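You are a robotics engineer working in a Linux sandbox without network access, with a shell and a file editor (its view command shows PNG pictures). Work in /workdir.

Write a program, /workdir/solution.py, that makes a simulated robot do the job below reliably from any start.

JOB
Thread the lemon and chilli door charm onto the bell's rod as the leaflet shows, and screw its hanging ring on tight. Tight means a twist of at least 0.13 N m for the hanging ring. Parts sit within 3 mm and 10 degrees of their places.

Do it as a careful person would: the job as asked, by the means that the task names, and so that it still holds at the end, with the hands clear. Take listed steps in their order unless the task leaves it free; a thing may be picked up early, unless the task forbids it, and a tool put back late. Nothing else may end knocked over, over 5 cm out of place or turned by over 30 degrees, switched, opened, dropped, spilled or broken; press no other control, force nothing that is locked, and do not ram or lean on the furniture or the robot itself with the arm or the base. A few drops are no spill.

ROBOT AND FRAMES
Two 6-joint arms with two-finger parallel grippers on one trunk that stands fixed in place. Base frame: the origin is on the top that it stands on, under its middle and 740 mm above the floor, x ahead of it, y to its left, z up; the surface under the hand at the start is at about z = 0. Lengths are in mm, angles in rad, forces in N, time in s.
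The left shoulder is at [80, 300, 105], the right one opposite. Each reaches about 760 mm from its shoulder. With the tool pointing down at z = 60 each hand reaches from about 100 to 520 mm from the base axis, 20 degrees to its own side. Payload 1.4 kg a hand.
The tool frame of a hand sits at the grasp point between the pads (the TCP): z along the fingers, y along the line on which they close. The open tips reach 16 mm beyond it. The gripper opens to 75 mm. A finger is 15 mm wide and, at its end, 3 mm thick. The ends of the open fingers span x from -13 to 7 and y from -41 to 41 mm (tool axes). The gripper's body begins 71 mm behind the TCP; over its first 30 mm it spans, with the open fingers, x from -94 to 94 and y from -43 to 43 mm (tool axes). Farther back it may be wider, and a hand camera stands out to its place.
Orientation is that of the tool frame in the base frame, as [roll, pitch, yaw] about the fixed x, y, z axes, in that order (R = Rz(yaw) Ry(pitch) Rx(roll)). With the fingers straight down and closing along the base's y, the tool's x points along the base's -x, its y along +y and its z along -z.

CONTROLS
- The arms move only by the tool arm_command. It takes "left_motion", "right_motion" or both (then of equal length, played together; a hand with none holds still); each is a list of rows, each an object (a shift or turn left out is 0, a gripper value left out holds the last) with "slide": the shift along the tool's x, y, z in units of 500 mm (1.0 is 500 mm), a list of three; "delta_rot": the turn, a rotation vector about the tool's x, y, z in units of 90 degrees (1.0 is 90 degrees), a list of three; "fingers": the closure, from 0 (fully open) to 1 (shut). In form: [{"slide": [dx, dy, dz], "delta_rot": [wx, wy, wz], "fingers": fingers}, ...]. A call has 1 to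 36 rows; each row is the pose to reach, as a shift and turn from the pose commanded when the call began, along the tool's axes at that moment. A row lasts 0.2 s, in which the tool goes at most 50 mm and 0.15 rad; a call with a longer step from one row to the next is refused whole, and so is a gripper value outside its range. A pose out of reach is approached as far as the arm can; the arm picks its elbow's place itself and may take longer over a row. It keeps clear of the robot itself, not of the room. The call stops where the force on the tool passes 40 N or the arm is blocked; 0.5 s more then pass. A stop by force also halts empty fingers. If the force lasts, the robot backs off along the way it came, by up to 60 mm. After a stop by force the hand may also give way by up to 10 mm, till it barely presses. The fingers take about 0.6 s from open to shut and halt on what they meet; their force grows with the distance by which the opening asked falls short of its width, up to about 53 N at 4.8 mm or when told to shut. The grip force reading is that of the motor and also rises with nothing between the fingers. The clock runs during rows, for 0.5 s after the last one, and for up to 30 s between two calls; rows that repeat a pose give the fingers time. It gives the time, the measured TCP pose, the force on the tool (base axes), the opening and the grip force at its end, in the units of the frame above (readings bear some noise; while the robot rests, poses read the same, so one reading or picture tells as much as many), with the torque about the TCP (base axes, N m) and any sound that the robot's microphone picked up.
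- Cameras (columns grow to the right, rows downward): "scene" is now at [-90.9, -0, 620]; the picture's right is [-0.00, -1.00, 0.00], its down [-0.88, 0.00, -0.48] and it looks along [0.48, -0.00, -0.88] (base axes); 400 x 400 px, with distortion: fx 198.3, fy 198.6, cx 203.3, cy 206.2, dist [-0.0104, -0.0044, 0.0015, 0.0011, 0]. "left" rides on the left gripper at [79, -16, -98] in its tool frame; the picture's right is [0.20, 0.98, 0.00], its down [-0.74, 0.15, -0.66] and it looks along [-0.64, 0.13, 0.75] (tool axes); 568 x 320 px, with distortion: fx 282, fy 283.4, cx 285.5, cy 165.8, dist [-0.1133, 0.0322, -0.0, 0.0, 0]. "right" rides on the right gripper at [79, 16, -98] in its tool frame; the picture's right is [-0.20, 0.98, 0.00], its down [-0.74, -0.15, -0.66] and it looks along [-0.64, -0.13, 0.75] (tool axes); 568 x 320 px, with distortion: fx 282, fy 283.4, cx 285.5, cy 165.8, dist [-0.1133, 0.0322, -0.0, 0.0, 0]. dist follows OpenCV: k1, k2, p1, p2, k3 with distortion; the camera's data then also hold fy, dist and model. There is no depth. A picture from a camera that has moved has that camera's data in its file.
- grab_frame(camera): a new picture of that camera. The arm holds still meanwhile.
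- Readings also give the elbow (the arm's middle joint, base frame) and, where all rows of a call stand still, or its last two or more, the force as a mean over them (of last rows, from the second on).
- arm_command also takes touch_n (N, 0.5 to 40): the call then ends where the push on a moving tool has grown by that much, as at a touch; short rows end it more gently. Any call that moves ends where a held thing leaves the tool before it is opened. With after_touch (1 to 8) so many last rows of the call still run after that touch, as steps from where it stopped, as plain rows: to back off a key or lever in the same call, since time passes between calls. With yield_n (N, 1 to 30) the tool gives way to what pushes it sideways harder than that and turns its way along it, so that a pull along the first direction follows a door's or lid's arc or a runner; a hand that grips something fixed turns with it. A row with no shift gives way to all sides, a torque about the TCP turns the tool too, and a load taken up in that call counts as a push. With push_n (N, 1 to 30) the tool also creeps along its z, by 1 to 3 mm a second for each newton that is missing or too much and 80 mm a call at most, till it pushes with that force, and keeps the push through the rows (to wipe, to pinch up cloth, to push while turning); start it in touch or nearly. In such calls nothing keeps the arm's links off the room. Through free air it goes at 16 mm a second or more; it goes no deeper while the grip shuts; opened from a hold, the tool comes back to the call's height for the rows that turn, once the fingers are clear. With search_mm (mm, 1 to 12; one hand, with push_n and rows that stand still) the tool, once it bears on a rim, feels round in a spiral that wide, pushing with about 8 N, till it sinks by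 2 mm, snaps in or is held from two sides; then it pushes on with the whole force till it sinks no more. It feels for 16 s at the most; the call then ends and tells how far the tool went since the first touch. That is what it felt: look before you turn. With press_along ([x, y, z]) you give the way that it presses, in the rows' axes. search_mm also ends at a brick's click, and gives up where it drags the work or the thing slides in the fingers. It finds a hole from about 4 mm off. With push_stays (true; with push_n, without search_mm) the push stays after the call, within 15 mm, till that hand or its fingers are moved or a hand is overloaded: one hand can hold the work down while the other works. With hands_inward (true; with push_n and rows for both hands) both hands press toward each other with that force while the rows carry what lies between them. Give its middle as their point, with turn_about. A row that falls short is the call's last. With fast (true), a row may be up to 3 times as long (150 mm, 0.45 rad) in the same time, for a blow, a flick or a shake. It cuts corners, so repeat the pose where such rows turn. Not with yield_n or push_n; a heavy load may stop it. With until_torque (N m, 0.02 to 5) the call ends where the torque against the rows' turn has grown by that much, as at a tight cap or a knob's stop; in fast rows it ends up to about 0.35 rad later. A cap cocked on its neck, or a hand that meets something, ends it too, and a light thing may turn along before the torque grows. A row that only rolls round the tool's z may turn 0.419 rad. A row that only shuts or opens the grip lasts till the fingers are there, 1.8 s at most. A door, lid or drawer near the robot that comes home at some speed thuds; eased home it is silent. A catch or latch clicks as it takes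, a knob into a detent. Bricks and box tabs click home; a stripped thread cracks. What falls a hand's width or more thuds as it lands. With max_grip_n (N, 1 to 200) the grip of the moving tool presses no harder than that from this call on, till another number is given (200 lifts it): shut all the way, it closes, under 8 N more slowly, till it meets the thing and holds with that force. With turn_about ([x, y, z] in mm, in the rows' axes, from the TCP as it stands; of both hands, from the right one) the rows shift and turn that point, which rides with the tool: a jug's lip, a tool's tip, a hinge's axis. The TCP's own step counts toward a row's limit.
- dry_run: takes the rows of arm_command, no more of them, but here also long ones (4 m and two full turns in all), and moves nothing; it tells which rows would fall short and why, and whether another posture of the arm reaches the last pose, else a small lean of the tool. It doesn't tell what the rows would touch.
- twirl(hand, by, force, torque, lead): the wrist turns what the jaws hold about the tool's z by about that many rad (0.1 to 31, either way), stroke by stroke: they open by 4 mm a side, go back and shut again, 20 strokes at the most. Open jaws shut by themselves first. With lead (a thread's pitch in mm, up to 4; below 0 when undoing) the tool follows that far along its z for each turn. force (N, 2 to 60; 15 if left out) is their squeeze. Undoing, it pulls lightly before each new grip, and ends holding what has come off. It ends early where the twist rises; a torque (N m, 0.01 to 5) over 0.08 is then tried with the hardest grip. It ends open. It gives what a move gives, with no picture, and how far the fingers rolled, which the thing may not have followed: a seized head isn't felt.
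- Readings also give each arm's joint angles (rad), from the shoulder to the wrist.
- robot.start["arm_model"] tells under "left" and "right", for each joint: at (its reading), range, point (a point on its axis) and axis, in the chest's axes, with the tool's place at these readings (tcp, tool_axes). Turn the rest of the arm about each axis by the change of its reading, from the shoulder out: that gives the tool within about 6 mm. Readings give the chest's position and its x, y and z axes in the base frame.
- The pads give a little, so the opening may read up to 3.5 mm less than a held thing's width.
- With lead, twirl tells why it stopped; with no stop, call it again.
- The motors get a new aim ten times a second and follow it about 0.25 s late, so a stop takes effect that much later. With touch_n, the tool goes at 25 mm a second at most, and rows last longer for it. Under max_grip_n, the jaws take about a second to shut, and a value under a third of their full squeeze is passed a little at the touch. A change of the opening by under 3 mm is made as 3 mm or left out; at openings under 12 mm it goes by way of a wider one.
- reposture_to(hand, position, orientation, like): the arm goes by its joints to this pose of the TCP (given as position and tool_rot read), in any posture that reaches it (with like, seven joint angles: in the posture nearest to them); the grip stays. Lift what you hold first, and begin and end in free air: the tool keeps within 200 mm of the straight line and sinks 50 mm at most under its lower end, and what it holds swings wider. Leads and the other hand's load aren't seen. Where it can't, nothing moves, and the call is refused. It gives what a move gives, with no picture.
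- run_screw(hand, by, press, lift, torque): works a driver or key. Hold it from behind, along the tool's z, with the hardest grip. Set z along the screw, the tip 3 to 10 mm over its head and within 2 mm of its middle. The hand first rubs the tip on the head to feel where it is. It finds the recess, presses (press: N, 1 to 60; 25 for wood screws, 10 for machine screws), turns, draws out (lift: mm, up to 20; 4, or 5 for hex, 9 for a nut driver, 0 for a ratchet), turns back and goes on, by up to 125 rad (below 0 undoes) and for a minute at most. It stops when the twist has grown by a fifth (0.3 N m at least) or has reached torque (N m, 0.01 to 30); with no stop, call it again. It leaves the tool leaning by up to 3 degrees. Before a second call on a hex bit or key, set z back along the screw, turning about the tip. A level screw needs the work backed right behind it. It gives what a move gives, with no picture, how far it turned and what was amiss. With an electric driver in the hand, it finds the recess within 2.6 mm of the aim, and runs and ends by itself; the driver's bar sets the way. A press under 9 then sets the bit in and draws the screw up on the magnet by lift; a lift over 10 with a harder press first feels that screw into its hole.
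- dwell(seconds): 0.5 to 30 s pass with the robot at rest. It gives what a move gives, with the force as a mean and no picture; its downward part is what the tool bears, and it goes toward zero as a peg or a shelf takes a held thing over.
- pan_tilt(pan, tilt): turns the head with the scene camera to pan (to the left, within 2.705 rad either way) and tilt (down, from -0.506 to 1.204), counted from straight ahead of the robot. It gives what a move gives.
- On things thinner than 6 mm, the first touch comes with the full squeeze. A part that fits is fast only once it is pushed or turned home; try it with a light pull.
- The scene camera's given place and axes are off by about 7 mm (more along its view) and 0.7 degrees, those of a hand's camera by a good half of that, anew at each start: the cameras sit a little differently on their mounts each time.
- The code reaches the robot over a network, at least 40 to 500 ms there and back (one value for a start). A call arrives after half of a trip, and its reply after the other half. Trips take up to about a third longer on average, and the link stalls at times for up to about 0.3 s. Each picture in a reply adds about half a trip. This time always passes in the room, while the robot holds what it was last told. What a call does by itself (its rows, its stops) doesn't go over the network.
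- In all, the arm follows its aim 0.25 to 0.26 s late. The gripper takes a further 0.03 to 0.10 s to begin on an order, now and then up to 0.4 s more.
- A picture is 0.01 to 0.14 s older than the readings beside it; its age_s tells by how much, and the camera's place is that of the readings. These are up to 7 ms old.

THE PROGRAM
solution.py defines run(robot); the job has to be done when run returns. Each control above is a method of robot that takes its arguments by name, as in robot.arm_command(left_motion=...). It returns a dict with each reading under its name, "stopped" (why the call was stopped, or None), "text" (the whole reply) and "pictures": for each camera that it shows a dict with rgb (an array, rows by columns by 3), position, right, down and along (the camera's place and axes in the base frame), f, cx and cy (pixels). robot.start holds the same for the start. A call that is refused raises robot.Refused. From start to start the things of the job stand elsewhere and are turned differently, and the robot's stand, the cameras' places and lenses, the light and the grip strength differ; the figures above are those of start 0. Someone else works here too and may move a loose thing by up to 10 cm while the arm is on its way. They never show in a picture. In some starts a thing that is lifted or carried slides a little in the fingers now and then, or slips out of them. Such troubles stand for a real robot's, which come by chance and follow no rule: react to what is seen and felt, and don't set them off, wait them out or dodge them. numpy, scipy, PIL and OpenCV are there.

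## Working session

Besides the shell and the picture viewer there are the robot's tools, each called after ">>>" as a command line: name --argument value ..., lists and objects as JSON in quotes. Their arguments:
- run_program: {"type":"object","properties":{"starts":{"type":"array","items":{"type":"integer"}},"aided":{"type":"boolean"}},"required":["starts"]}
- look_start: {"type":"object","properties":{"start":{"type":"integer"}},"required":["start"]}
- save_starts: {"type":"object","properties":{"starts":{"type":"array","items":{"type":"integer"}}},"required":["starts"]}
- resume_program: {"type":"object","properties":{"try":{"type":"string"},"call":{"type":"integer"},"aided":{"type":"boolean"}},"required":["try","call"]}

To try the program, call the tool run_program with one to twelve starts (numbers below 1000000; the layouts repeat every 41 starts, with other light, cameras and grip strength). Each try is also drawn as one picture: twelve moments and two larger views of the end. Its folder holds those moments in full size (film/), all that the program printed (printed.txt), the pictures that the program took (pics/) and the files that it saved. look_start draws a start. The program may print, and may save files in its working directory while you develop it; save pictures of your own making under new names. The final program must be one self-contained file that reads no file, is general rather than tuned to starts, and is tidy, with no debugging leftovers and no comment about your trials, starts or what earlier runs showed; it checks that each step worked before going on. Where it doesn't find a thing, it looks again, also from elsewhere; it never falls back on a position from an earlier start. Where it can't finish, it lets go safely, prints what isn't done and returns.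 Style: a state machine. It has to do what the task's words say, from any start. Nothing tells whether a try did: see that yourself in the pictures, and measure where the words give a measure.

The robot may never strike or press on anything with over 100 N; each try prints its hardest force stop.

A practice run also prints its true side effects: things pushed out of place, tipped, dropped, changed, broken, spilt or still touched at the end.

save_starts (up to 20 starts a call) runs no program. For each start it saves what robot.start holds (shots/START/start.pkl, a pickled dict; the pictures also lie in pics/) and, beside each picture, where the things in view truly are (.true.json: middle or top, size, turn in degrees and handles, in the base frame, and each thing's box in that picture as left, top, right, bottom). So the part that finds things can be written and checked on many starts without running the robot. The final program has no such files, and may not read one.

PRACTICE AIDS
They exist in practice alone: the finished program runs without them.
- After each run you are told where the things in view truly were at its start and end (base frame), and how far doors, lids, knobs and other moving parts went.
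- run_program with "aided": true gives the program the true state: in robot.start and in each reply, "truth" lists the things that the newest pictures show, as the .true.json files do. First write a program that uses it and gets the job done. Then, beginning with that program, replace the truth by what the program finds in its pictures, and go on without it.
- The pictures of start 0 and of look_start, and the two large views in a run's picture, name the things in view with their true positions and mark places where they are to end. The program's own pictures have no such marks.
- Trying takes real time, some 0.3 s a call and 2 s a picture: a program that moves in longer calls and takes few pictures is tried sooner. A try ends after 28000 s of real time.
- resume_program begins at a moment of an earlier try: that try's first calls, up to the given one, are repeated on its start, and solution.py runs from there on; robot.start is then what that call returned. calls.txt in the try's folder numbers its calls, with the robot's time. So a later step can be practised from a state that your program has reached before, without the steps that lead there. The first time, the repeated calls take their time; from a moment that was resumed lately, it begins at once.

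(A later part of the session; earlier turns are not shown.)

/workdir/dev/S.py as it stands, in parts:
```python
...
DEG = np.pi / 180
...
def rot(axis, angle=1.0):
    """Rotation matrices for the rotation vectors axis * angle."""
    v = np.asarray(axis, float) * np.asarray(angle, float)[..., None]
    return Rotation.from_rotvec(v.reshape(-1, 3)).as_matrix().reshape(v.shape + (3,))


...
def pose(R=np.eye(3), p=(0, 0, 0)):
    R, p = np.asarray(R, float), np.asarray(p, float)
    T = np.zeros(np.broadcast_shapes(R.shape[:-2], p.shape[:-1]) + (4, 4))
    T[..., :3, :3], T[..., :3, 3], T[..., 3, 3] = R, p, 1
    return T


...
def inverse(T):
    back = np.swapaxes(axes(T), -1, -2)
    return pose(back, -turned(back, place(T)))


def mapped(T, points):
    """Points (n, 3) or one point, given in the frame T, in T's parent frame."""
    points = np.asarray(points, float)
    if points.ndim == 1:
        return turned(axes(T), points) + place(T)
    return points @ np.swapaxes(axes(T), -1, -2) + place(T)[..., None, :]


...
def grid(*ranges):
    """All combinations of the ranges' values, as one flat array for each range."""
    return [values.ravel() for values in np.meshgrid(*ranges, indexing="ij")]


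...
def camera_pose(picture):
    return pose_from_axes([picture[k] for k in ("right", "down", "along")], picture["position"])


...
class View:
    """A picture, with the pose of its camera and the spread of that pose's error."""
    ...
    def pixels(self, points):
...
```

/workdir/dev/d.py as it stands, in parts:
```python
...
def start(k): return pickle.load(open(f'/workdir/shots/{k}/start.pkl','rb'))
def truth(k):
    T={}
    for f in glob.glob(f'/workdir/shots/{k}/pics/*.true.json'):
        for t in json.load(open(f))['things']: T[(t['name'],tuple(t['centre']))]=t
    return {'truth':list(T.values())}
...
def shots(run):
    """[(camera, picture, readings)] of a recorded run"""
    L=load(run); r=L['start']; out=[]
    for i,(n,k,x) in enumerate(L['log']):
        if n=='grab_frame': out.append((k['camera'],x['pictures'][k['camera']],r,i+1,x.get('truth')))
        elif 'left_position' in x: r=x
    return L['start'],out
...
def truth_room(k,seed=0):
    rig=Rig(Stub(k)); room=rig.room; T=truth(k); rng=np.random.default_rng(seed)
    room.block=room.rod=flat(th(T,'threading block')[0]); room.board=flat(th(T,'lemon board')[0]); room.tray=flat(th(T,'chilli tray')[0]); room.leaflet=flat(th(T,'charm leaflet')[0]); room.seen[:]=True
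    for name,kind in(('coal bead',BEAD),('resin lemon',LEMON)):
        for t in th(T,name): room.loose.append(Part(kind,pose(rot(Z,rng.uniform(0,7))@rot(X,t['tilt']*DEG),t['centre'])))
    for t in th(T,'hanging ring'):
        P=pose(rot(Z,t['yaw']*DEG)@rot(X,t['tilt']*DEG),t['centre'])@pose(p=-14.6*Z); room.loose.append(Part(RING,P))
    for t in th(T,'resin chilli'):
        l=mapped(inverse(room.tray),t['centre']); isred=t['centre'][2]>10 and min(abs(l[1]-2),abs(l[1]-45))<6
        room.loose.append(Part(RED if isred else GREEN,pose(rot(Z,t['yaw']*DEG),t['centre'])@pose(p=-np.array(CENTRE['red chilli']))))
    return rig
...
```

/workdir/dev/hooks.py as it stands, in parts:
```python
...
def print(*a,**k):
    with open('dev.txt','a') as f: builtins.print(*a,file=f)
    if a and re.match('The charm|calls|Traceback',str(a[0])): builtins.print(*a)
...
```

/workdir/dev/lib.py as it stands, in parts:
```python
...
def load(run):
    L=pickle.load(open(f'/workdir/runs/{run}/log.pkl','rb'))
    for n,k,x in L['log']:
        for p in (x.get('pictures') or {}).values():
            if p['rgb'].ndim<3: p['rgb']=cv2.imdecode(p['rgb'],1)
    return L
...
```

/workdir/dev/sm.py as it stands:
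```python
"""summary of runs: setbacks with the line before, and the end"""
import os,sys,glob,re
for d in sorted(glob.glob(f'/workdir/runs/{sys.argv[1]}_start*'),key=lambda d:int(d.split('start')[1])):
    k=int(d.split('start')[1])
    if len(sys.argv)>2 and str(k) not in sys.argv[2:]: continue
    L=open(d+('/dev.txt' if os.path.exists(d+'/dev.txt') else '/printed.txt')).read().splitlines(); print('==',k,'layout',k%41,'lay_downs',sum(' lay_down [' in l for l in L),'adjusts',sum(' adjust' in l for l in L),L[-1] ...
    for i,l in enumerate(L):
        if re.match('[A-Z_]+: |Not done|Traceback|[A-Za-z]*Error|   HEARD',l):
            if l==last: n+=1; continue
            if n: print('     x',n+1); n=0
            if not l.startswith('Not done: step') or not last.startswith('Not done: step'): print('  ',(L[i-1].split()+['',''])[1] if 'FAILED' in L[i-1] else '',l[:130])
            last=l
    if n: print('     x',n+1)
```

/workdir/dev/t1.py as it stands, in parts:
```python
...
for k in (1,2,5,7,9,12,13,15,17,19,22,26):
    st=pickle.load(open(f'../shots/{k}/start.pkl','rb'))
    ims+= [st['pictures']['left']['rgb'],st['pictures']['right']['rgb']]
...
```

```bash
cd /workdir/dev && python sm.py 036; cp -r ../src ../src_bak7
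```

```text
== 205 layout 0 lay_downs 3 adjusts 0 calls 638 t 1370.7 real 1697 cpu 108
   #47 FIND: the coal bead could not be measured
== 208 layout 3 lay_downs 4 adjusts 0 calls 478 t 1304.8 real 1276 cpu 129
   #53 PICK: the left hand was stopped on its way down
   #56 FIND: the coal bead could not be measured
   #381 LINE_UP: the hanging ring and the rod don't show as expected
     x 2
   #404 THREAD: the hanging ring did not go over the rod's tip
   #410 RECOVER: the left hand was stopped on its way down
   #411 RECOVER: the left arm was stopped: left hand out of reach, approached as far as the arm can
   #421 LINE_UP: the hanging ring and the rod don't show as expected
   #429 FIND: the left arm was stopped: stopped in row 3 (left hand): the arm was blocked; the commanded pose is now the measured one
   #431 FIND: the left arm was stopped: stopped in row 2 (left hand): the arm was blocked; the commanded pose is now the measured one
   #433 FIND: the left arm was stopped: stopped in row 3 (left hand): the arm was blocked; the commanded pose is now the measured one
     x 2
   #437 FIND: the left arm was stopped: stopped in row 2 (left hand): the force on the tool passed its limit at 40 N (the readings are fro
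   #439 FIND: the left arm was stopped: stopped in row 6 (left hand): the arm was blocked; the commanded pose is now the measured one
   #440 RECOVER: the left arm was stopped: stopped in row 2 (left hand): the arm was blocked (forearm on something outside); the commanded
   #463 LINE_UP: the hanging ring and the rod don't show as expected
     x 2
    Not done: step 8, the hanging ring, is not on the rod
    Not done: the ring is not tight
== 211 layout 6 lay_downs 5 adjusts 0 calls 680 t 1431.7 real 1792 cpu 115
   #95 THREAD: the lemon did not go over the rod's tip
== 212 layout 7 lay_downs 5 adjusts 0 calls 678 t 1526.4 real 1956 cpu 146
   #283 LINE_UP: no free way for the right arm
     x 2
== 219 layout 14 lay_downs 5 adjusts 0 calls 684 t 1676.8 real 2047 cpu 114
   #205 THREAD: the red chilli did not go over the rod's tip
== 220 layout 15 lay_downs 5 adjusts 0 calls 681 t 1741.4 real 2105 cpu 152
   #127 FIND: the green chilli could not be measured
   #344 FIND: no hanging ring can be taken as it lies
     x 3
== 223 layout 18 lay_downs 5 adjusts 1 calls 724 t 1611.3 real 1953 cpu 123
   #129 PICK: the green chilli is not where it lay
   #207 PICK: the right arm was stopped: stopped in row 6 (right hand): the held thing left the tool; the commanded pose is now the measur
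   #315 LAY_DOWN: the right hand was stopped on its way down
   #316 RECOVER: the right arm was stopped: right hand out of reach, approached as far as the arm can
   #326 FIND: the green chilli could not be measured
== 226 layout 21 lay_downs 5 adjusts 0 calls 684 t 1639.9 real 1970 cpu 138
   #345 PICK: the hanging ring is not where it lay
     x 2
== 228 layout 23 lay_downs 7 adjusts 0 calls 827 t 2213.5 real 2470 cpu 166
   #52 FIND: the coal bead could not be measured
   #106 LINE_UP: the left arm was stopped: stopped in row 1 (left hand): the held thing left the tool; the commanded pose is now the measu
   #328 PICK: the left arm was stopped: stopped in row 9 (left hand): the held thing left the tool; the commanded pose is now the measured
   #481 LINE_UP: the hanging ring and the rod don't show as expected
   #483 LINE_UP: the left arm was stopped: stopped in row 1 (left hand): the held thing left the tool; the commanded pose is now the measu
   #494 CHECK: the hanging ring is not on the rod
   #514 PICK: the right arm was stopped: stopped in row 10 (right hand): the held thing left the tool; the commanded pose is now the measu
== 233 layout 28 lay_downs 4 adjusts 0 calls 734 t 1643.2 real 2005 cpu 131
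   #283 PICK: the fingers did not close on the green chilli
   #384 LINE_UP: the hanging ring and the rod don't show as expected
     x 2
   #415 PICK: the right arm was stopped: stopped in row 9 (right hand): the held thing left the tool; the commanded pose is now the measur
   #425 FIND: the hanging ring could not be measured
== 239 layout 34 lay_downs 5 adjusts 0 calls 666 t 1486.9 real 1834 cpu 112
== 240 layout 35 lay_downs 4 adjusts 0 calls 648 t 1540.7 real 1889 cpu 96
```

```bash
cd /workdir/runs && grep -v '   sight' 036_start208/dev.txt | tail -45 | cut -c1-220
```

```text
LINE_UP: the hanging ring and the rod don't show as expected
 1108 #389 recover [0s cpu 0] 
 1129 #401 line_up [20s cpu 2] az-57 t105 r2 depth 17
 1137 #404 thread FAILED 
THREAD: the hanging ring did not go over the rod's tip
 1154 #410 recover FAILED l w28.5 F[1.  0.3 0. ] q[ 0.13 -0.31  2.35  1.    1.59 -0.01] 
RECOVER: the left hand was stopped on its way down
 1155 #411 recover FAILED l w28.5 F[ 0.  -0.7  0.6] q[ 0.13 -0.31  2.35  1.    1.59 -0.01] 
RECOVER: the left arm was stopped: left hand out of reach, approached as far as the arm can
 1157 #413 recover [2s cpu 0] 
 1175 #421 line_up FAILED 
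LINE_UP: the hanging ring and the rod don't show as expected
 1200 #428 recover [24s cpu 1] 
 1201 #429 find FAILED l w44.5 F[-0.3 -1.1 -1.3] q[-0.23  0.08  1.85  1.36  1.6  -0.04] 
FIND: the left arm was stopped: stopped in row 3 (left hand): the arm was blocked; the commanded pose is now the measured one
 1202 #430 recover [1s cpu 0] 
 1204 #431 find FAILED l w44.5 F[ 0.1 -0.2  0.1] q[-0.26  0.05  1.92  1.29  1.6   0.04] 
FIND: the left arm was stopped: stopped in row 2 (left hand): the arm was blocked; the commanded pose is now the measured one
 1205 #432 recover [1s cpu 0] 
 1206 #433 find FAILED l w44.5 F[-1.9 -1.5 -0.4] q[-0.29  0.04  1.94  1.28  1.6   0.02] 
FIND: the left arm was stopped: stopped in row 3 (left hand): the arm was blocked; the commanded pose is now the measured one
 1208 #434 recover [1s cpu 0] 
 1209 #435 find FAILED l w44.5 F[-0.4 -0.7  0.1] q[-0.27  0.04  1.93  1.28  1.6   0.02] 
FIND: the left arm was stopped: stopped in row 3 (left hand): the arm was blocked; the commanded pose is now the measured one
 1210 #436 recover [1s cpu 0] 
 1212 #437 find FAILED l w44.5 F[-1.5  0.1 -1. ] q[-0.25  0.06  1.9   1.31  1.6   0.01] 
FIND: the left arm was stopped: stopped in row 2 (left hand): the force on the tool passed its limit at 40 N (the readings are from after the stop); the commanded pose is now the measured one
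 1212 #438 recover [1s cpu 0] 
 1215 #439 find FAILED l w44.5 F[-0.9 -1.1  0. ] q[-0.3   0.06  1.88  1.46  1.58  0.09] 
FIND: the left arm was stopped: stopped in row 6 (left hand): the arm was blocked; the commanded pose is now the measured one
 1216 #440 recover FAILED l w44.5 F[-0.1 -0.5  0.6] q[-0.3   0.06  1.88  1.46  1.58  0.09] 
RECOVER: the left arm was stopped: stopped in row 2 (left hand): the arm was blocked (forearm on something outside); the commanded pose is now the measured one
 1217 #441 recover [2s cpu 0] 
 1227 #445 find [10s cpu 2] hangi [256. 359.   6.] err [ 0.1  1.8 -0. ] tilt 100/100 yaw -1 0.83 left az18 t5 r-0 w30+16
 1246 #453 pick [19s cpu 0] w 28.5 hangi [249. 357.  64.] err [-0.9  1.6  0.5] tilt 98/98 yaw -180
 1267 #463 line_up FAILED 
LINE_UP: the hanging ring and the rod don't show as expected
 1267 #464 recover [0s cpu 0] 
 1278 #470 line_up FAILED 
LINE_UP: the hanging ring and the rod don't show as expected
 1303 #477 give_up [25s cpu 1] 
Not done: step 8, the hanging ring, is not on the rod
Not done: the ring is not tight
 1305 #478 clear [2s cpu 0] 
calls 478 t 1304.8 real 1276 cpu 129
```

```bash
cd /workdir/runs && cat 036_start208/dev.txt | cut -c1-200 | awk 'NR<=14' ; echo ...; grep -n -A40 'find.*hangi' 036_start208/dev.txt | head -48 | cut -c1-200; ls 036_start208; cat ../dev/lg.py; cat ../dev/tr.py
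```

```text
    8 #4 survey [8s cpu 3] 
  106 #37 calibrate [98s cpu 13] [244.31 -52.35   0.  ] [-0.5 -0.2  0.3 -5.  -1.5  0.7] [ 0.5  0.7 -0.1  2.   1.8  1.6] board [109.  97.   0.] tray [ 417. -164.    0.] leaf [513. 117.   0.]
  148 #49 find [42s cpu 5] coal  [ 31. 127.  18.] err [-1.1  1.5 -0.3] tilt 0/0 0.88 left az-146 t35 r0 w23+16
  158 #53 pick FAILED l w39.0 F[0.7 0.4 0.7] q[ 1.26 -0.51  2.6   0.94  1.   -1.25] 
PICK: the left hand was stopped on its way down
  160 #54 recover [2s cpu 0] 
  167 #56 find FAILED 
FIND: the coal bead could not be measured
  167 #56 recover [0s cpu 0] 
  189 #63 find [22s cpu 4] coal  [ 99. 122.  18.] err [-0.9  1.  -0.3] tilt 0/0 0.97 left az-125 t35 r0 w23+16
  211 #72 pick [22s cpu 0] w 21.9 coal  [119. 154.  81.] err [1.2 5.3 1.8] tilt 5/1
   sight 0.96 0.98 [28. 23.] [87. 85.] miss [ 2.6 -3.7 11.2] lean [-0.9  1.8] tip [243.2 -51.4 208.5]
   sight 0.98 0.98 [28. 24.] [95. 86.] miss [0.  0.2 7.4] lean [0.1 0.2] tip [243.6 -51.1 208.4]
  231 #82 line_up [20s cpu 1] az-60 t37 r0 depth 100
...
72: 1065 #366 find [20s cpu 6] hangi [120.  45.  16.] err [-1.9  2.1 -0. ] tilt 100/100 yaw -1 0.79 left az-106 t5 r-0 w30+16
73- 1082 #374 pick [17s cpu 0] w 28.5 hangi [120.  47.  76.] err [-1.7  1.4  0.3] tilt 100/101 yaw 179
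74-   sight 0.76 0.38 [100.   4.] [ 2. 14.] miss [-1.5  0.9 10.2] lean [1.1 0.2] tip [246.3 -52.  207.5]
75- 1098 #381 line_up FAILED 
76-LINE_UP: the hanging ring and the rod don't show as expected
77- 1098 #382 recover [0s cpu 0] 
78-   sight 0.50 0.38 [82. 14.] [ 0. 17.] miss [-2.5  4.   7.7] lean [-0.1 -0.5] tip [247.2 -54.7 210.2]
79- 1108 #388 line_up FAILED 
80-LINE_UP: the hanging ring and the rod don't show as expected
81- 1108 #389 recover [0s cpu 0] 
82-   sight 0.66 0.54 [89.  7.] [ 6. 18.] miss [-0.1  2.1  9.4] lean [ 0.5 -0.2] tip [246.2 -53.2 209.4]
83-   sight 0.65 0.45 [91.  4.] [ 2. 17.] miss [ 0.3 -0.9  8.7] lean [-0.1  0.1] tip [246.4 -53.1 209.5]
84-   sight 0.65 0.45 [92.  5.] [ 2. 17.] miss [-0.5 -0.3  8.3] lean [-0.   0.1] tip [246.6 -53.  209.6]
85- 1129 #401 line_up [20s cpu 2] az-57 t105 r2 depth 17
86- 1137 #404 thread FAILED 
87-THREAD: the hanging ring did not go over the rod's tip
88- 1154 #410 recover FAILED l w28.5 F[1.  0.3 0. ] q[ 0.13 -0.31  2.35  1.    1.59 -0.01] 
89-RECOVER: the left hand was stopped on its way down
90- 1155 #411 recover FAILED l w28.5 F[ 0.  -0.7  0.6] q[ 0.13 -0.31  2.35  1.    1.59 -0.01] 
91-RECOVER: the left arm was stopped: left hand out of reach, approached as far as the arm can
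92- 1157 #413 recover [2s cpu 0] 
93-   sight 0.81 0.39 [111.  54.] [ 0. 14.] miss [ 1.6 -4.5  6.4] lean [-0.2 -0.1] tip [244.9 -50.  209.5]
94- 1175 #421 line_up FAILED 
95-LINE_UP: the hanging ring and the rod don't show as expected
96- 1200 #428 recover [24s cpu 1] 
97- 1201 #429 find FAILED l w44.5 F[-0.3 -1.1 -1.3] q[-0.23  0.08  1.85  1.36  1.6  -0.04] 
98-FIND: the left arm was stopped: stopped in row 3 (left hand): the arm was blocked; the commanded pose is now the measured one
99- 1202 #430 recover [1s cpu 0] 
100- 1204 #431 find FAILED l w44.5 F[ 0.1 -0.2  0.1] q[-0.26  0.05  1.92  1.29  1.6   0.04] 
101-FIND: the left arm was stopped: stopped in row 2 (left hand): the arm was blocked; the commanded pose is now the measured one
102- 1205 #432 recover [1s cpu 0] 
103- 1206 #433 find FAILED l w44.5 F[-1.9 -1.5 -0.4] q[-0.29  0.04  1.94  1.28  1.6   0.02] 
104-FIND: the left arm was stopped: stopped in row 3 (left hand): the arm was blocked; the commanded pose is now the measured one
105- 1208 #434 recover [1s cpu 0] 
106- 1209 #435 find FAILED l w44.5 F[-0.4 -0.7  0.1] q[-0.27  0.04  1.93  1.28  1.6   0.02] 
107-FIND: the left arm was stopped: stopped in row 3 (left hand): the arm was blocked; the commanded pose is now the measured one
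108- 1210 #436 recover [1s cpu 0] 
109- 1212 #437 find FAILED l w44.5 F[-1.5  0.1 -1. ] q[-0.25  0.06  1.9   1.31  1.6   0.01] 
110-FIND: the left arm was stopped: stopped in row 2 (left hand): the force on the tool passed its limit at 40 N (the readings are from after the stop); the commanded pose is now the measured one
111- 1212 #438 recover [1s cpu 0] 
112- 1215 #439 find FAILED l w44.5 F[-0.9 -1.1  0. ] q[-0.3   0.06  1.88  1.46  1.58  0.09] 
--
117: 1227 #445 find [10s cpu 2] hangi [256. 359.   6.] err [ 0.1  1.8 -0. ] tilt 100/100 yaw -1 0.83 left az18 t5 r-0 w30+16
118- 1246 #453 pick [19s cpu 0] w 28.5 hangi [249. 357.  64.] err [-0.9  1.6  0.5] tilt 98/98 yaw -180
119-   sight 0.67 0.47 [88. 57.] [ 2. 14.] miss [ 5.8 -3.5  7.7] lean [-0.9  2.2] tip [243.4 -51.9 208.9]
120-   sight 0.80 0.39 [107.  53.] [ 2. 15.] miss [-0.5  0.5  7.1] lean [-0.5 -0.1] tip [243.4 -51.8 208.9]
121- 1267 #463 line_up FAILED 
122-LINE_UP: the hanging ring and the rod don't show as expected
calls.txt
dev.txt
film
film.png
log.pkl
pics
printed.txt
sheet0.png
sheet1.png
solution.py
state_118.pkl
state_125.pkl
state_139.pkl
state_144.pkl
state_171.pkl
state_178.pkl
state_192.pkl
state_196.pkl
state_226.pkl
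state_232.pkl
state_259.pkl
state_265.pkl
state_279.pkl
state_284.pkl
state_311.pkl
state_317.pkl
state_331.pkl
state_335.pkl
state_361.pkl
state_366.pkl
state_37.pkl
state_429.pkl
state_431.pkl
state_433.pkl
state_435.pkl
state_437.pkl
state_439.pkl
state_445.pkl
state_49.pkl
state_56.pkl
state_63.pkl
state_89.pkl
state_93.pkl
from d import *
import sys
run,a,b=sys.argv[1],int(sys.argv[2]),int(sys.argv[3]); base=int(sys.argv[4]) if len(sys.argv)>4 else 0
L=load(run)
for i,(n,k,x) in enumerate(L['log'],1+base):
    if a<=i<=b:
        if n!='arm_command': print(i,n,k); continue
        h='left' if 'left_motion' in k else 'right'; r=k[h+'_motion']
        print(i,h,len(r),'f',r[-1].get('fingers',''),'d',(np.array(r[-1].get('slide',[0,0,0]))*500).round(1),'p',x[h+'_position'],'w',x[h+'_width'],'g',x[h+'_gripper_force'],'F',x[h+'_wrist_force'],'T',x[h+'_wrist_torque'],(x['stopped'] or '')[:60],{a:v for a,v in x.items() if 'sound' in a or 'heard' in a} or '')
"""changes of the truth over a run: tr.py run name from to"""
import sys; from lib import *
L=load(sys.argv[1]); prev=[]
for i,(n,k,x) in enumerate(L['log']):
    if not x.get('truth'): continue
    T=[(tuple(t['centre']),t['yaw'],t['tilt']) for t in th(x,sys.argv[2])]
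    new=[t for t in T if not any(np.linalg.norm(np.subtract(t[0],p[0]))<2 and abs(t[2]-p[2])<3 for p in prev)]
    if new and int(sys.argv[3])<=i+1<=int(sys.argv[4]): print(i+1,n,new)
    prev+=new
```

View /workdir/runs/036_start208/sheet0.png

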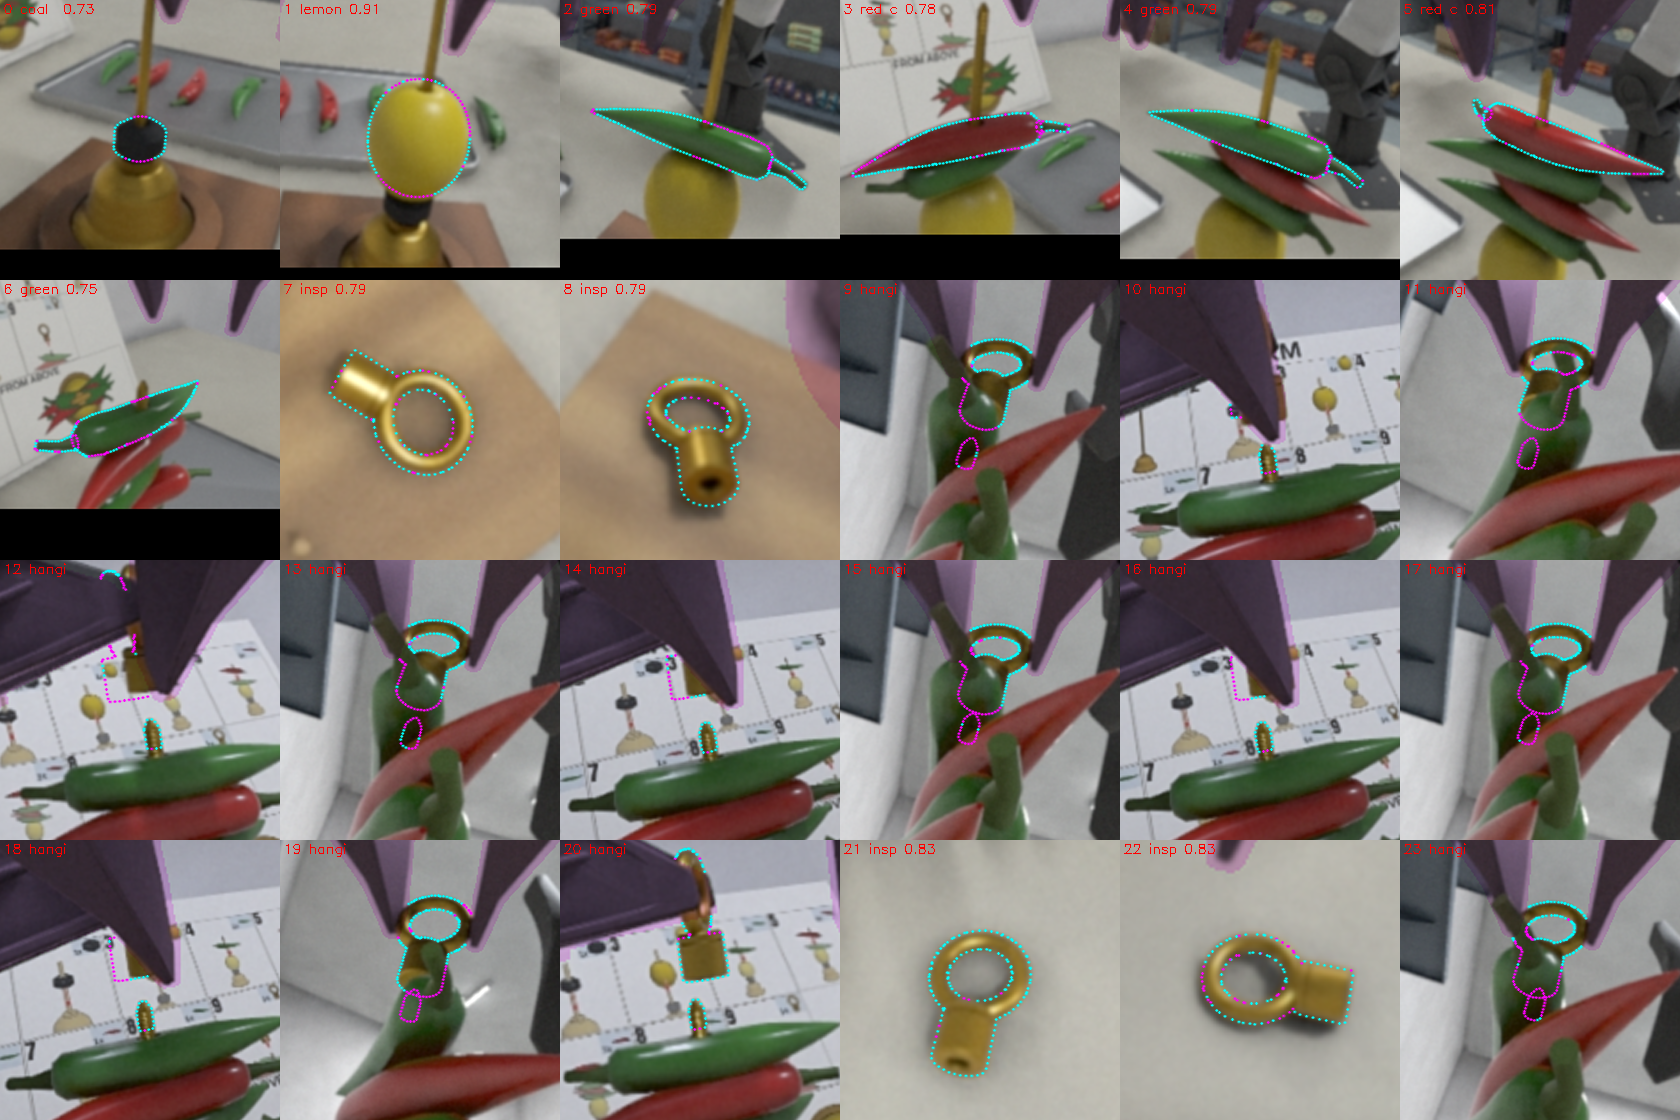

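```bash
cd /workdir/dev && python lg.py 036_start208 50 54 | cut -c1-260; python tr.py 036_start208 'coal bead' 1 70; python lg.py 036_start208 400 413 | cut -c1-260;  python lg.py 036_start208 422 431 | cut -c1-260; python - <<'E'
from d import *
L=load('036_start208')
for i in (53,410,411,429,440): print(i,L['log'][i-1][2].get('text','')[:420].replace('\n',' / '),'\n')
E
```

```text
50 left 17 f  d [  6.3 -28.   15. ] p [74.8, 162.0, 86.1] w 75.0 g 0.0 F [1.3, -0.2, 0.3] T [0.03, -0.02, -0.05]  
51 left 1 f 0.48 d [0 0 0] p [74.5, 161.7, 85.7] w 39.0 g 0.0 F [0.3, -0.3, 1.4] T [0.02, -0.05, -0.01]  
52 grab_frame {'camera': 'left'}
53 left 19 f  d [11.2  8.2 68.3] p [52.1, 143.7, 30.8] w 39.0 g 0.1 F [0.7, 0.4, 0.7] T [0.01, 0.03, -0.05]  
54 left 9 f  d [ -5.6  -5.6 -62. ] p [75.1, 162.2, 84.1] w 39.0 g 0.3 F [-2.7, 0.2, -3.0] T [0.03, -0.16, 0.03]  
1 grab_frame [((32.0, 125.0, 18.0), 58.0, 0)]
53 arm_command [((100.0, 121.0, 18.0), 59.0, 0)]
400 grab_frame {'camera': 'left'}
401 grab_frame {'camera': 'right'}
402 left 5 f  d [15.8 -0.7 -2.9] p [259.8, -48.3, 213.1] w 28.5 g 22.4 F [0.7, 0.0, 1.3] T [0.03, 0.0, -0.03]  
403 left 11 f  d [0. 0. 0.] p [260.3, -47.8, 213.0] w 28.5 g 21.9 F [1.4, -0.1, 0.7] T [0.01, 0.06, 0.01]  
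404 left 11 f  d [0. 0. 0.] p [259.8, -47.8, 213.0] w 28.5 g 21.6 F [-0.1, 0.0, -0.8] T [-0.04, -0.01, 0.0]  
405 left 2 f  d [-15.8   0.7   2.9] p [259.6, -47.1, 220.9] w 28.5 g 22.2 F [-1.9, 2.0, -2.4] T [-0.07, -0.02, -0.02]  
406 right 16 f  d [ 127.9 -347.6  -88.8] p [221.5, -491.7, 169.4] w 74.7 g 0.0 F [0.8, 0.8, -3.7] T [-0.09, -0.04, -0.06]  
407 left 19 f  d [ 106.3  123.2 -173.8] p [281.4, 149.4, 90.6] w 28.5 g 22.2 F [-1.3, -0.8, -1.6] T [-0.01, -0.08, 0.02]  
408 left 19 f  d [107.2  73.3 -66.8] p [222.4, 281.1, 91.4] w 28.5 g 22.3 F [-0.4, 0.2, -0.3] T [-0.02, 0.0, -0.01]  
409 grab_frame {'camera': 'left'}
410 left 20 f  d [ 7.5 -1.  76. ] p [223.8, 281.2, 55.9] w 28.5 g 21.4 F [1.0, 0.3, 0.0] T [-0.05, 0.03, -0.01]  
411 left 10 f  d [ -1.    1.8 -34.4] p [223.8, 281.2, 55.9] w 28.5 g 21.4 F [0.0, -0.7, 0.6] T [0.02, 0.01, 0.01]  
412 left 5 f  d [ -1.    1.8 -34.4] p [220.2, 283.8, 88.6] w 28.5 g 21.5 F [-0.3, 0.0, -2.5] T [-0.06, -0.03, 0.03]  
413 grab_frame {'camera': 'left'}
422 right 20 f  d [ 166.9 -357.4 -137.5] p [221.7, -492.2, 173.0] w 74.7 g 0.0 F [-0.1, 1.9, 0.3] T [0.0, 0.05, 0.0]  
423 left 19 f  d [  20.8  139.4 -333.2] p [287.6, 314.5, 195.4] w 28.5 g 21.9 F [2.9, -2.5, 3.6] T [0.01, -0.01, 0.1]  
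424 left 18 f  d [72.  27.1 81.9] p [260.9, 354.8, 93.6] w 28.5 g 22.7 F [1.9, 0.0, -0.1] T [-0.02, -0.01, 0.04]  
425 grab_frame {'camera': 'left'}
426 left 20 f  d [-6.4 -2.  77.9] p [262.3, 355.6, 17.6] w 28.5 g 21.8 F [1.7, -0.3, 2.1] T [-0.01, -0.13, 0.01]  
427 left 1 f 0.4066666666666666 d [0 0 0] p [262.1, 355.8, 17.5] w 44.5 g 0.0 F [0.1, 0.4, 0.9] T [-0.02, -0.02, 0.01]  
428 left 10 f  d [  6.9   2.2 -77.8] p [258.9, 354.8, 91.7] w 44.5 g 0.1 F [-0.5, -0.4, -1.2] T [0.05, 0.0, 0.05]  
429 left 12 f  d [-14.5  -3.6 -15.2] p [264.2, 353.6, 106.4] w 44.5 g 0.2 F [-0.3, -1.1, -1.3] T [-0.05, 0.07, 0.01] stopped in row 3 (left hand): the arm was blocked; the comma 
430 left 2 f  d [ 1.8  1.9 13.4] p [262.6, 355.2, 92.7] w 44.5 g 0.1 F [2.5, 0.9, 0.1] T [0.01, 0.0, -0.06]  
431 left 12 f  d [-20.7   9.7  -3.3] p [262.3, 357.5, 96.2] w 44.5 g 0.1 F [0.1, -0.2, 0.1] T [0.01, 0.04, 0.02] stopped in row 2 (left hand): the arm was blocked; the comma 
53  

410  

411  

429 t: 1201.3 / left_position: [264.2, 353.6, 106.4] / left_tool_rot: [3.119, -0.157, -2.95] / left_wrist_force: [-0.3, -1.1, -1.3] / left_wrist_torque: [-0.05, 0.07, 0.01] / left_width: 44.5 / left_gripper_force: 0.2 / left_joint angles: [-0.227, 0.082, 0.0, 1.854, 1.363, 1.599, -0.035] / left_elbow: [100.1, 308.9, 367.8] / right_position: [221.6, -492.2, 173.1] / right_tool_rot: [-3.14, 0.452, 2.267] / right_wrist_force: [-0.3, -0.8, -0.3] /  

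440 t: 1215.5 / left_position: [236.6, 351.8, 114.8] / left_tool_rot: [3.11, -0.253, -2.747] / left_wrist_force: [-0.1, -0.5, 0.6] / left_wrist_torque: [0.0, 0.06, 0.0] / left_width: 44.5 / left_gripper_force: 0.0 / left_joint angles: [-0.3, 0.063, 0.0, 1.874, 1.457, 1.578, 0.093] / left_elbow: [95.0, 311.1, 369.1] / right_position: [221.7, -492.1, 173.0] / right_tool_rot: [-3.14, 0.452, 2.267] / right_wrist_force: [-0.8, 0.2, 1.1] / right_wris 
```

View /workdir/runs/036_start208/film.png

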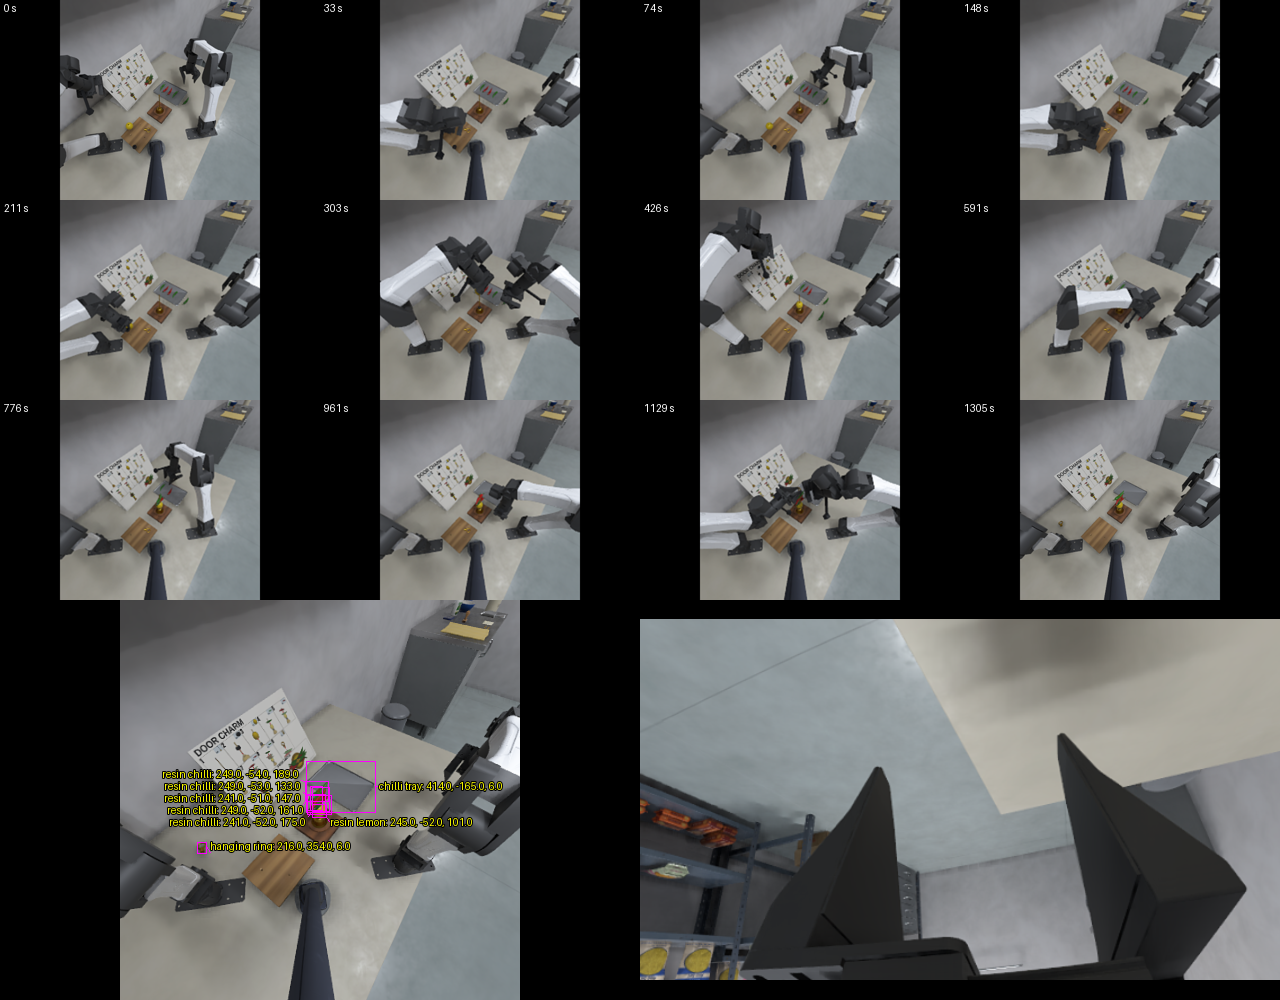

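```bash
cd /workdir/dev && python - <<'E'
from d import *
import glob
for r in sorted(glob.glob('/workdir/runs/036_*')):
    L=load(r.split('/')[-1])
    for i,(n,k,x) in enumerate(L['log'],1):
        ks=[a for a in x if 'reach' in a or 'meet' in a or 'short' in a]
        if ks: print(r[-3:],i,{a:x[a] for a in ks},x.get('left_joint angles') if 'left_motion' in k else x.get('right_joint angles'))
L=load('036_start208')
for i in (429,437,440): print(i,L['log'][i-1][2].get('stopped'))
E
cat u2.py | head -40
```

```text
208 53 {'left hand out of reach, approached as far as the arm can': "row 9 (row 9: the arm would meet the robot's body; short by 8.0 mm and 0.0 rad)"} [1.26, -0.513, 0.0, 2.597, 0.942, 0.998, -1.248]
208 410 {'left hand out of reach, approached as far as the arm can': "row 6 (row 6: the arm would meet the robot's body; short by 11.0 mm and 0.0 rad)"} [0.133, -0.314, 0.0, 2.353, 1.002, 1.587, -0.012]
208 411 {'left hand out of reach, approached as far as the arm can': "row 1 (row 1: the arm would meet the robot's body; short by 7.0 mm and 0.0 rad)"} [0.133, -0.314, 0.0, 2.353, 1.002, 1.587, -0.012]
223 315 {'right hand out of reach, approached as far as the arm can': "row 6 (row 6: the arm would meet the robot's body; short by 3.0 mm and 0.0 rad)"} [-0.845, -0.405, 0.0, 2.417, 0.86, 1.599, 0.026]
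223 316 {'right hand out of reach, approached as far as the arm can': "row 1 (row 1: the arm would meet the robot's body; short by 4.0 mm and 0.0 rad)"} [-0.843, -0.403, 0.0, 2.421, 0.855, 1.599, 0.026]
429 stopped in row 3 (left hand): the arm was blocked; the commanded pose is now the measured one
437 stopped in row 2 (left hand): the force on the tool passed its limit at 40 N (the readings are from after the stop); the commanded pose is now the measured one
440 stopped in row 2 (left hand): the arm was blocked (forearm on something outside); the commanded pose is now the measured one
exec(open('u1.py').read().split('print(len(arm')[0])
import glob,os
F=[]
import sys
for run in [os.path.basename(f) for f in sorted(glob.glob(f'../runs/{sys.argv[1]}_*'))]:
    Lg=load(run); last=Lg['start']; seen=set()
    for i,(n,k,x) in enumerate(Lg['log']):
        ks=[a for a in x if 'out of reach' in a]
        if ks:
            a=L if 'left_motion' in k else R
            for b in (L,R): b.note(x)
            key=tuple(a.q.round(1))
            if key in seen: continue
            seen.add(key)
            P=parts(a,a.q,room.other(a).q)
            print(run,i+1,a.name,re.findall(r': (.*?);',str(x[ks[0]]))[0][-22:],{c:np.array(P[c]).tolist() for c in P},place(a.read).round(),azt(a.read),place(room.other(a).read).round(),azt(room.other(a).read))
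            F.append((a.name,a.q,room.other(a).q,str(x[ks[0]])))
pickle.dump(F,open('realfail2.pkl','wb'))
```

```bash
cd /workdir/dev && cat d.py | head -30; ls ../shots | wc -l; cat > w1.py <<'E'
from d import *
import json,glob
ims=[]
for k in [0,1,2,3,4,5,7,9,11,18,20,30]:
    st=pickle.load(open(f'../shots/{k}/start.pkl','rb')); p=st['pictures']['scene']
    T={t['name']:t for f in glob.glob(f'/workdir/shots/{k}/pics/*.true.json') for t in json.load(open(f))['things']}
    b=T['threading block']; B=pose(rot(Z,b['yaw']*DEG),[*b['centre'][:2],0])
    v=View(p,camera_pose(p),np.ones(3))
    y,x=grid(np.arange(600,-600,-4.),np.arange(-1000,1000,4.))
    P=mapped(B,np.c_[x,y,0*x]); px=v.pixels(P).reshape(300,500,2).astype(np.float32)
    im=cv2.remap(p['rgb'],px,None,cv2.INTER_LINEAR)[...,::-1].copy()
    for yy in (-400,-300,400): cv2.line(im,(0,(600-yy)//4),(499,(600-yy)//4),(0,0,255),1)
    for xx in (-600,600): cv2.line(im,((xx+1000)//4,0),((xx+1000)//4,299),(0,0,255),1)
    cv2.putText(im,f"{k} {b['centre'][:2]}",(3,14),0,.5,(0,255,255),1); ims.append(im)
cv2.imwrite('w1.png',np.vstack([np.hstack(ims[i:i+3]) for i in range(0,12,3)]))
for k in range(41):
    T={t['name']:t for f in glob.glob(f'/workdir/shots/{k}/pics/*.true.json') for t in json.load(open(f))['things']}
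    b=T['threading block']; B=pose(rot(Z,b['yaw']*DEG),[*b['centre'][:2],0])
    print(k,b['centre'][:2],b['yaw'],mapped(inverse(B),T['charm leaflet']['centre'])[:2].round(),end=' | ')
E
python w1.py
```

```text
from S import *
import S,pickle,time,json,glob
from lib import show,load,th,ths
np.set_printoptions(precision=2,suppress=True,linewidth=170)
def start(k): return pickle.load(open(f'/workdir/shots/{k}/start.pkl','rb'))
def truth(k):
    T={}
    for f in glob.glob(f'/workdir/shots/{k}/pics/*.true.json'):
        for t in json.load(open(f))['things']: T[(t['name'],tuple(t['centre']))]=t
    return {'truth':list(T.values())}
def draw(view,items,at=None,r=None,px=400,cam=None,gam=.8):
    """items: (shapes,T); crop round a world point"""
    old=view.pose
    if cam is not None: view.pose=cam
    im=(255*np.clip(view.image*.6,0,1)**gam).astype(np.uint8)
    im[view.hidden>0]=im[view.hidden>0]*[1,.8,1]
    if at is None: o=np.zeros(2);k=px/400*1.0; im=cv2.resize(im,None,fx=k,fy=k,interpolation=cv2.INTER_CUBIC)
    else:
        c=view.pixels(np.array(at,float)); rr=r*view.scale(np.array(at,float)); k=px/(2*rr); o=c-rr
        im=cv2.warpAffine(im,np.array([[k,0,(.5-o[0])*k-.5],[0,k,(.5-o[1])*k-.5]]),(px,px),flags=cv2.INTER_CUBIC)
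    for shapes,T in items:
        for sh in shapes:
            p,u,n=view.outline(sh,T)
            if not len(p): continue
            m,c=view.edges(u,n,sh.colour,2)
            for a,cc,mm in zip((u-o+.5)*k-.5,c,m): cv2.circle(im,tuple(int(v) for v in np.rint(a*4)),3,(0,255,255) if cc>.25 and abs(mm)<1.2 else (255,0,255),-1,cv2.LINE_AA,2)
    view.pose=old
    return im
def fitshape(make,x0,sd,sets,iters=(6,5,4,3,3,2,2,2),say=True):
    """make(x)->shapes; sets: list of (body,views). joint fit of the shape by numeric differences"""
44
0 [236.0, -10.0] -90.0 [-44. 293.] | 1 [286.0, 90.0] -90.0 [-64. 318.] | 2 [236.0, 90.0] -90.0 [-36. 291.] | 3 [245.0, -52.0] -45.0 [ 66. 306.] | 4 [286.0, 40.0] -90.0 [-59. 278.] | 5 [236.0, 90.0] -90.0 [ 51. 312.] | 6 [286.0, 90.0] -90.0 [-29. 281.] | 7 [286.0, 140.0] -90.0 [ 61. 280.] | 8 [236.0, 40.0] -90.0 [ -6. 306.] | 9 [286.0, 40.0] -90.0 [106. 319.] | 10 [236.0, -10.0] -90.0 [-100.  311.] | 11 [236.0, 90.0] -90.0 [ 94. 306.] | 12 [236.0, -10.0] -90.0 [ 54. 311.] | 13 [286.0, -10.0] -90.0 [ 18. 289.] | 14 [286.0, 40.0] -90.0 [-28. 308.] | 15 [236.0, 90.0] -90.0 [119. 300.] | 16 [286.0, 140.0] -90.0 [  3. 289.] | 17 [286.0, 40.0] -90.0 [-129.  280.] | 18 [286.0, -60.0] -90.0 [ 58. 318.] | 19 [236.0, 40.0] -90.0 [-66. 314.] | 20 [286.0, 140.0] -90.0 [-22. 286.] | 21 [236.0, 40.0] -90.0 [-62. 310.] | 22 [286.0, 40.0] -90.0 [128. 300.] | 23 [286.0, 140.0] -90.0 [-64. 290.] | 24 [286.0, 140.0] -90.0 [-31. 304.] | 25 [286.0, 40.0] -90.0 [ 26. 292.] | 26 [286.0, 40.0] -90.0 [ -1. 286.] | 27 [286.0, 40.0] -90.0 [105. 288.] | 28 [286.0, 40.0] -90.0 [-134.  297.] | 29 [286.0, 40.0] -90.0 [ 45. 312.] | 30 [286.0, -10.0] -90.0 [ 62. 300.] | 31 [286.0, 40.0] -90.0 [-45. 280.] | 32 [236.0, 90.0] -90.0 [-17. 310.] | 33 [286.0, 40.0] -90.0 [-45.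 278.] | 34 [286.0, 40.0] -90.0 [-94. 305.] | 35 [236.0, -10.0] -90.0 [-80. 307.] | 36 [236.0, 40.0] -90.0 [ 65. 293.] | 37 [286.0, -10.0] -90.0 [ 39. 305.] | 38 [286.0, 40.0] -90.0 [ 86. 324.] | 39 [286.0, -10.0] -90.0 [ 36. 294.] | 40 [236.0, 40.0] -90.0 [ 75. 280.] | 
```

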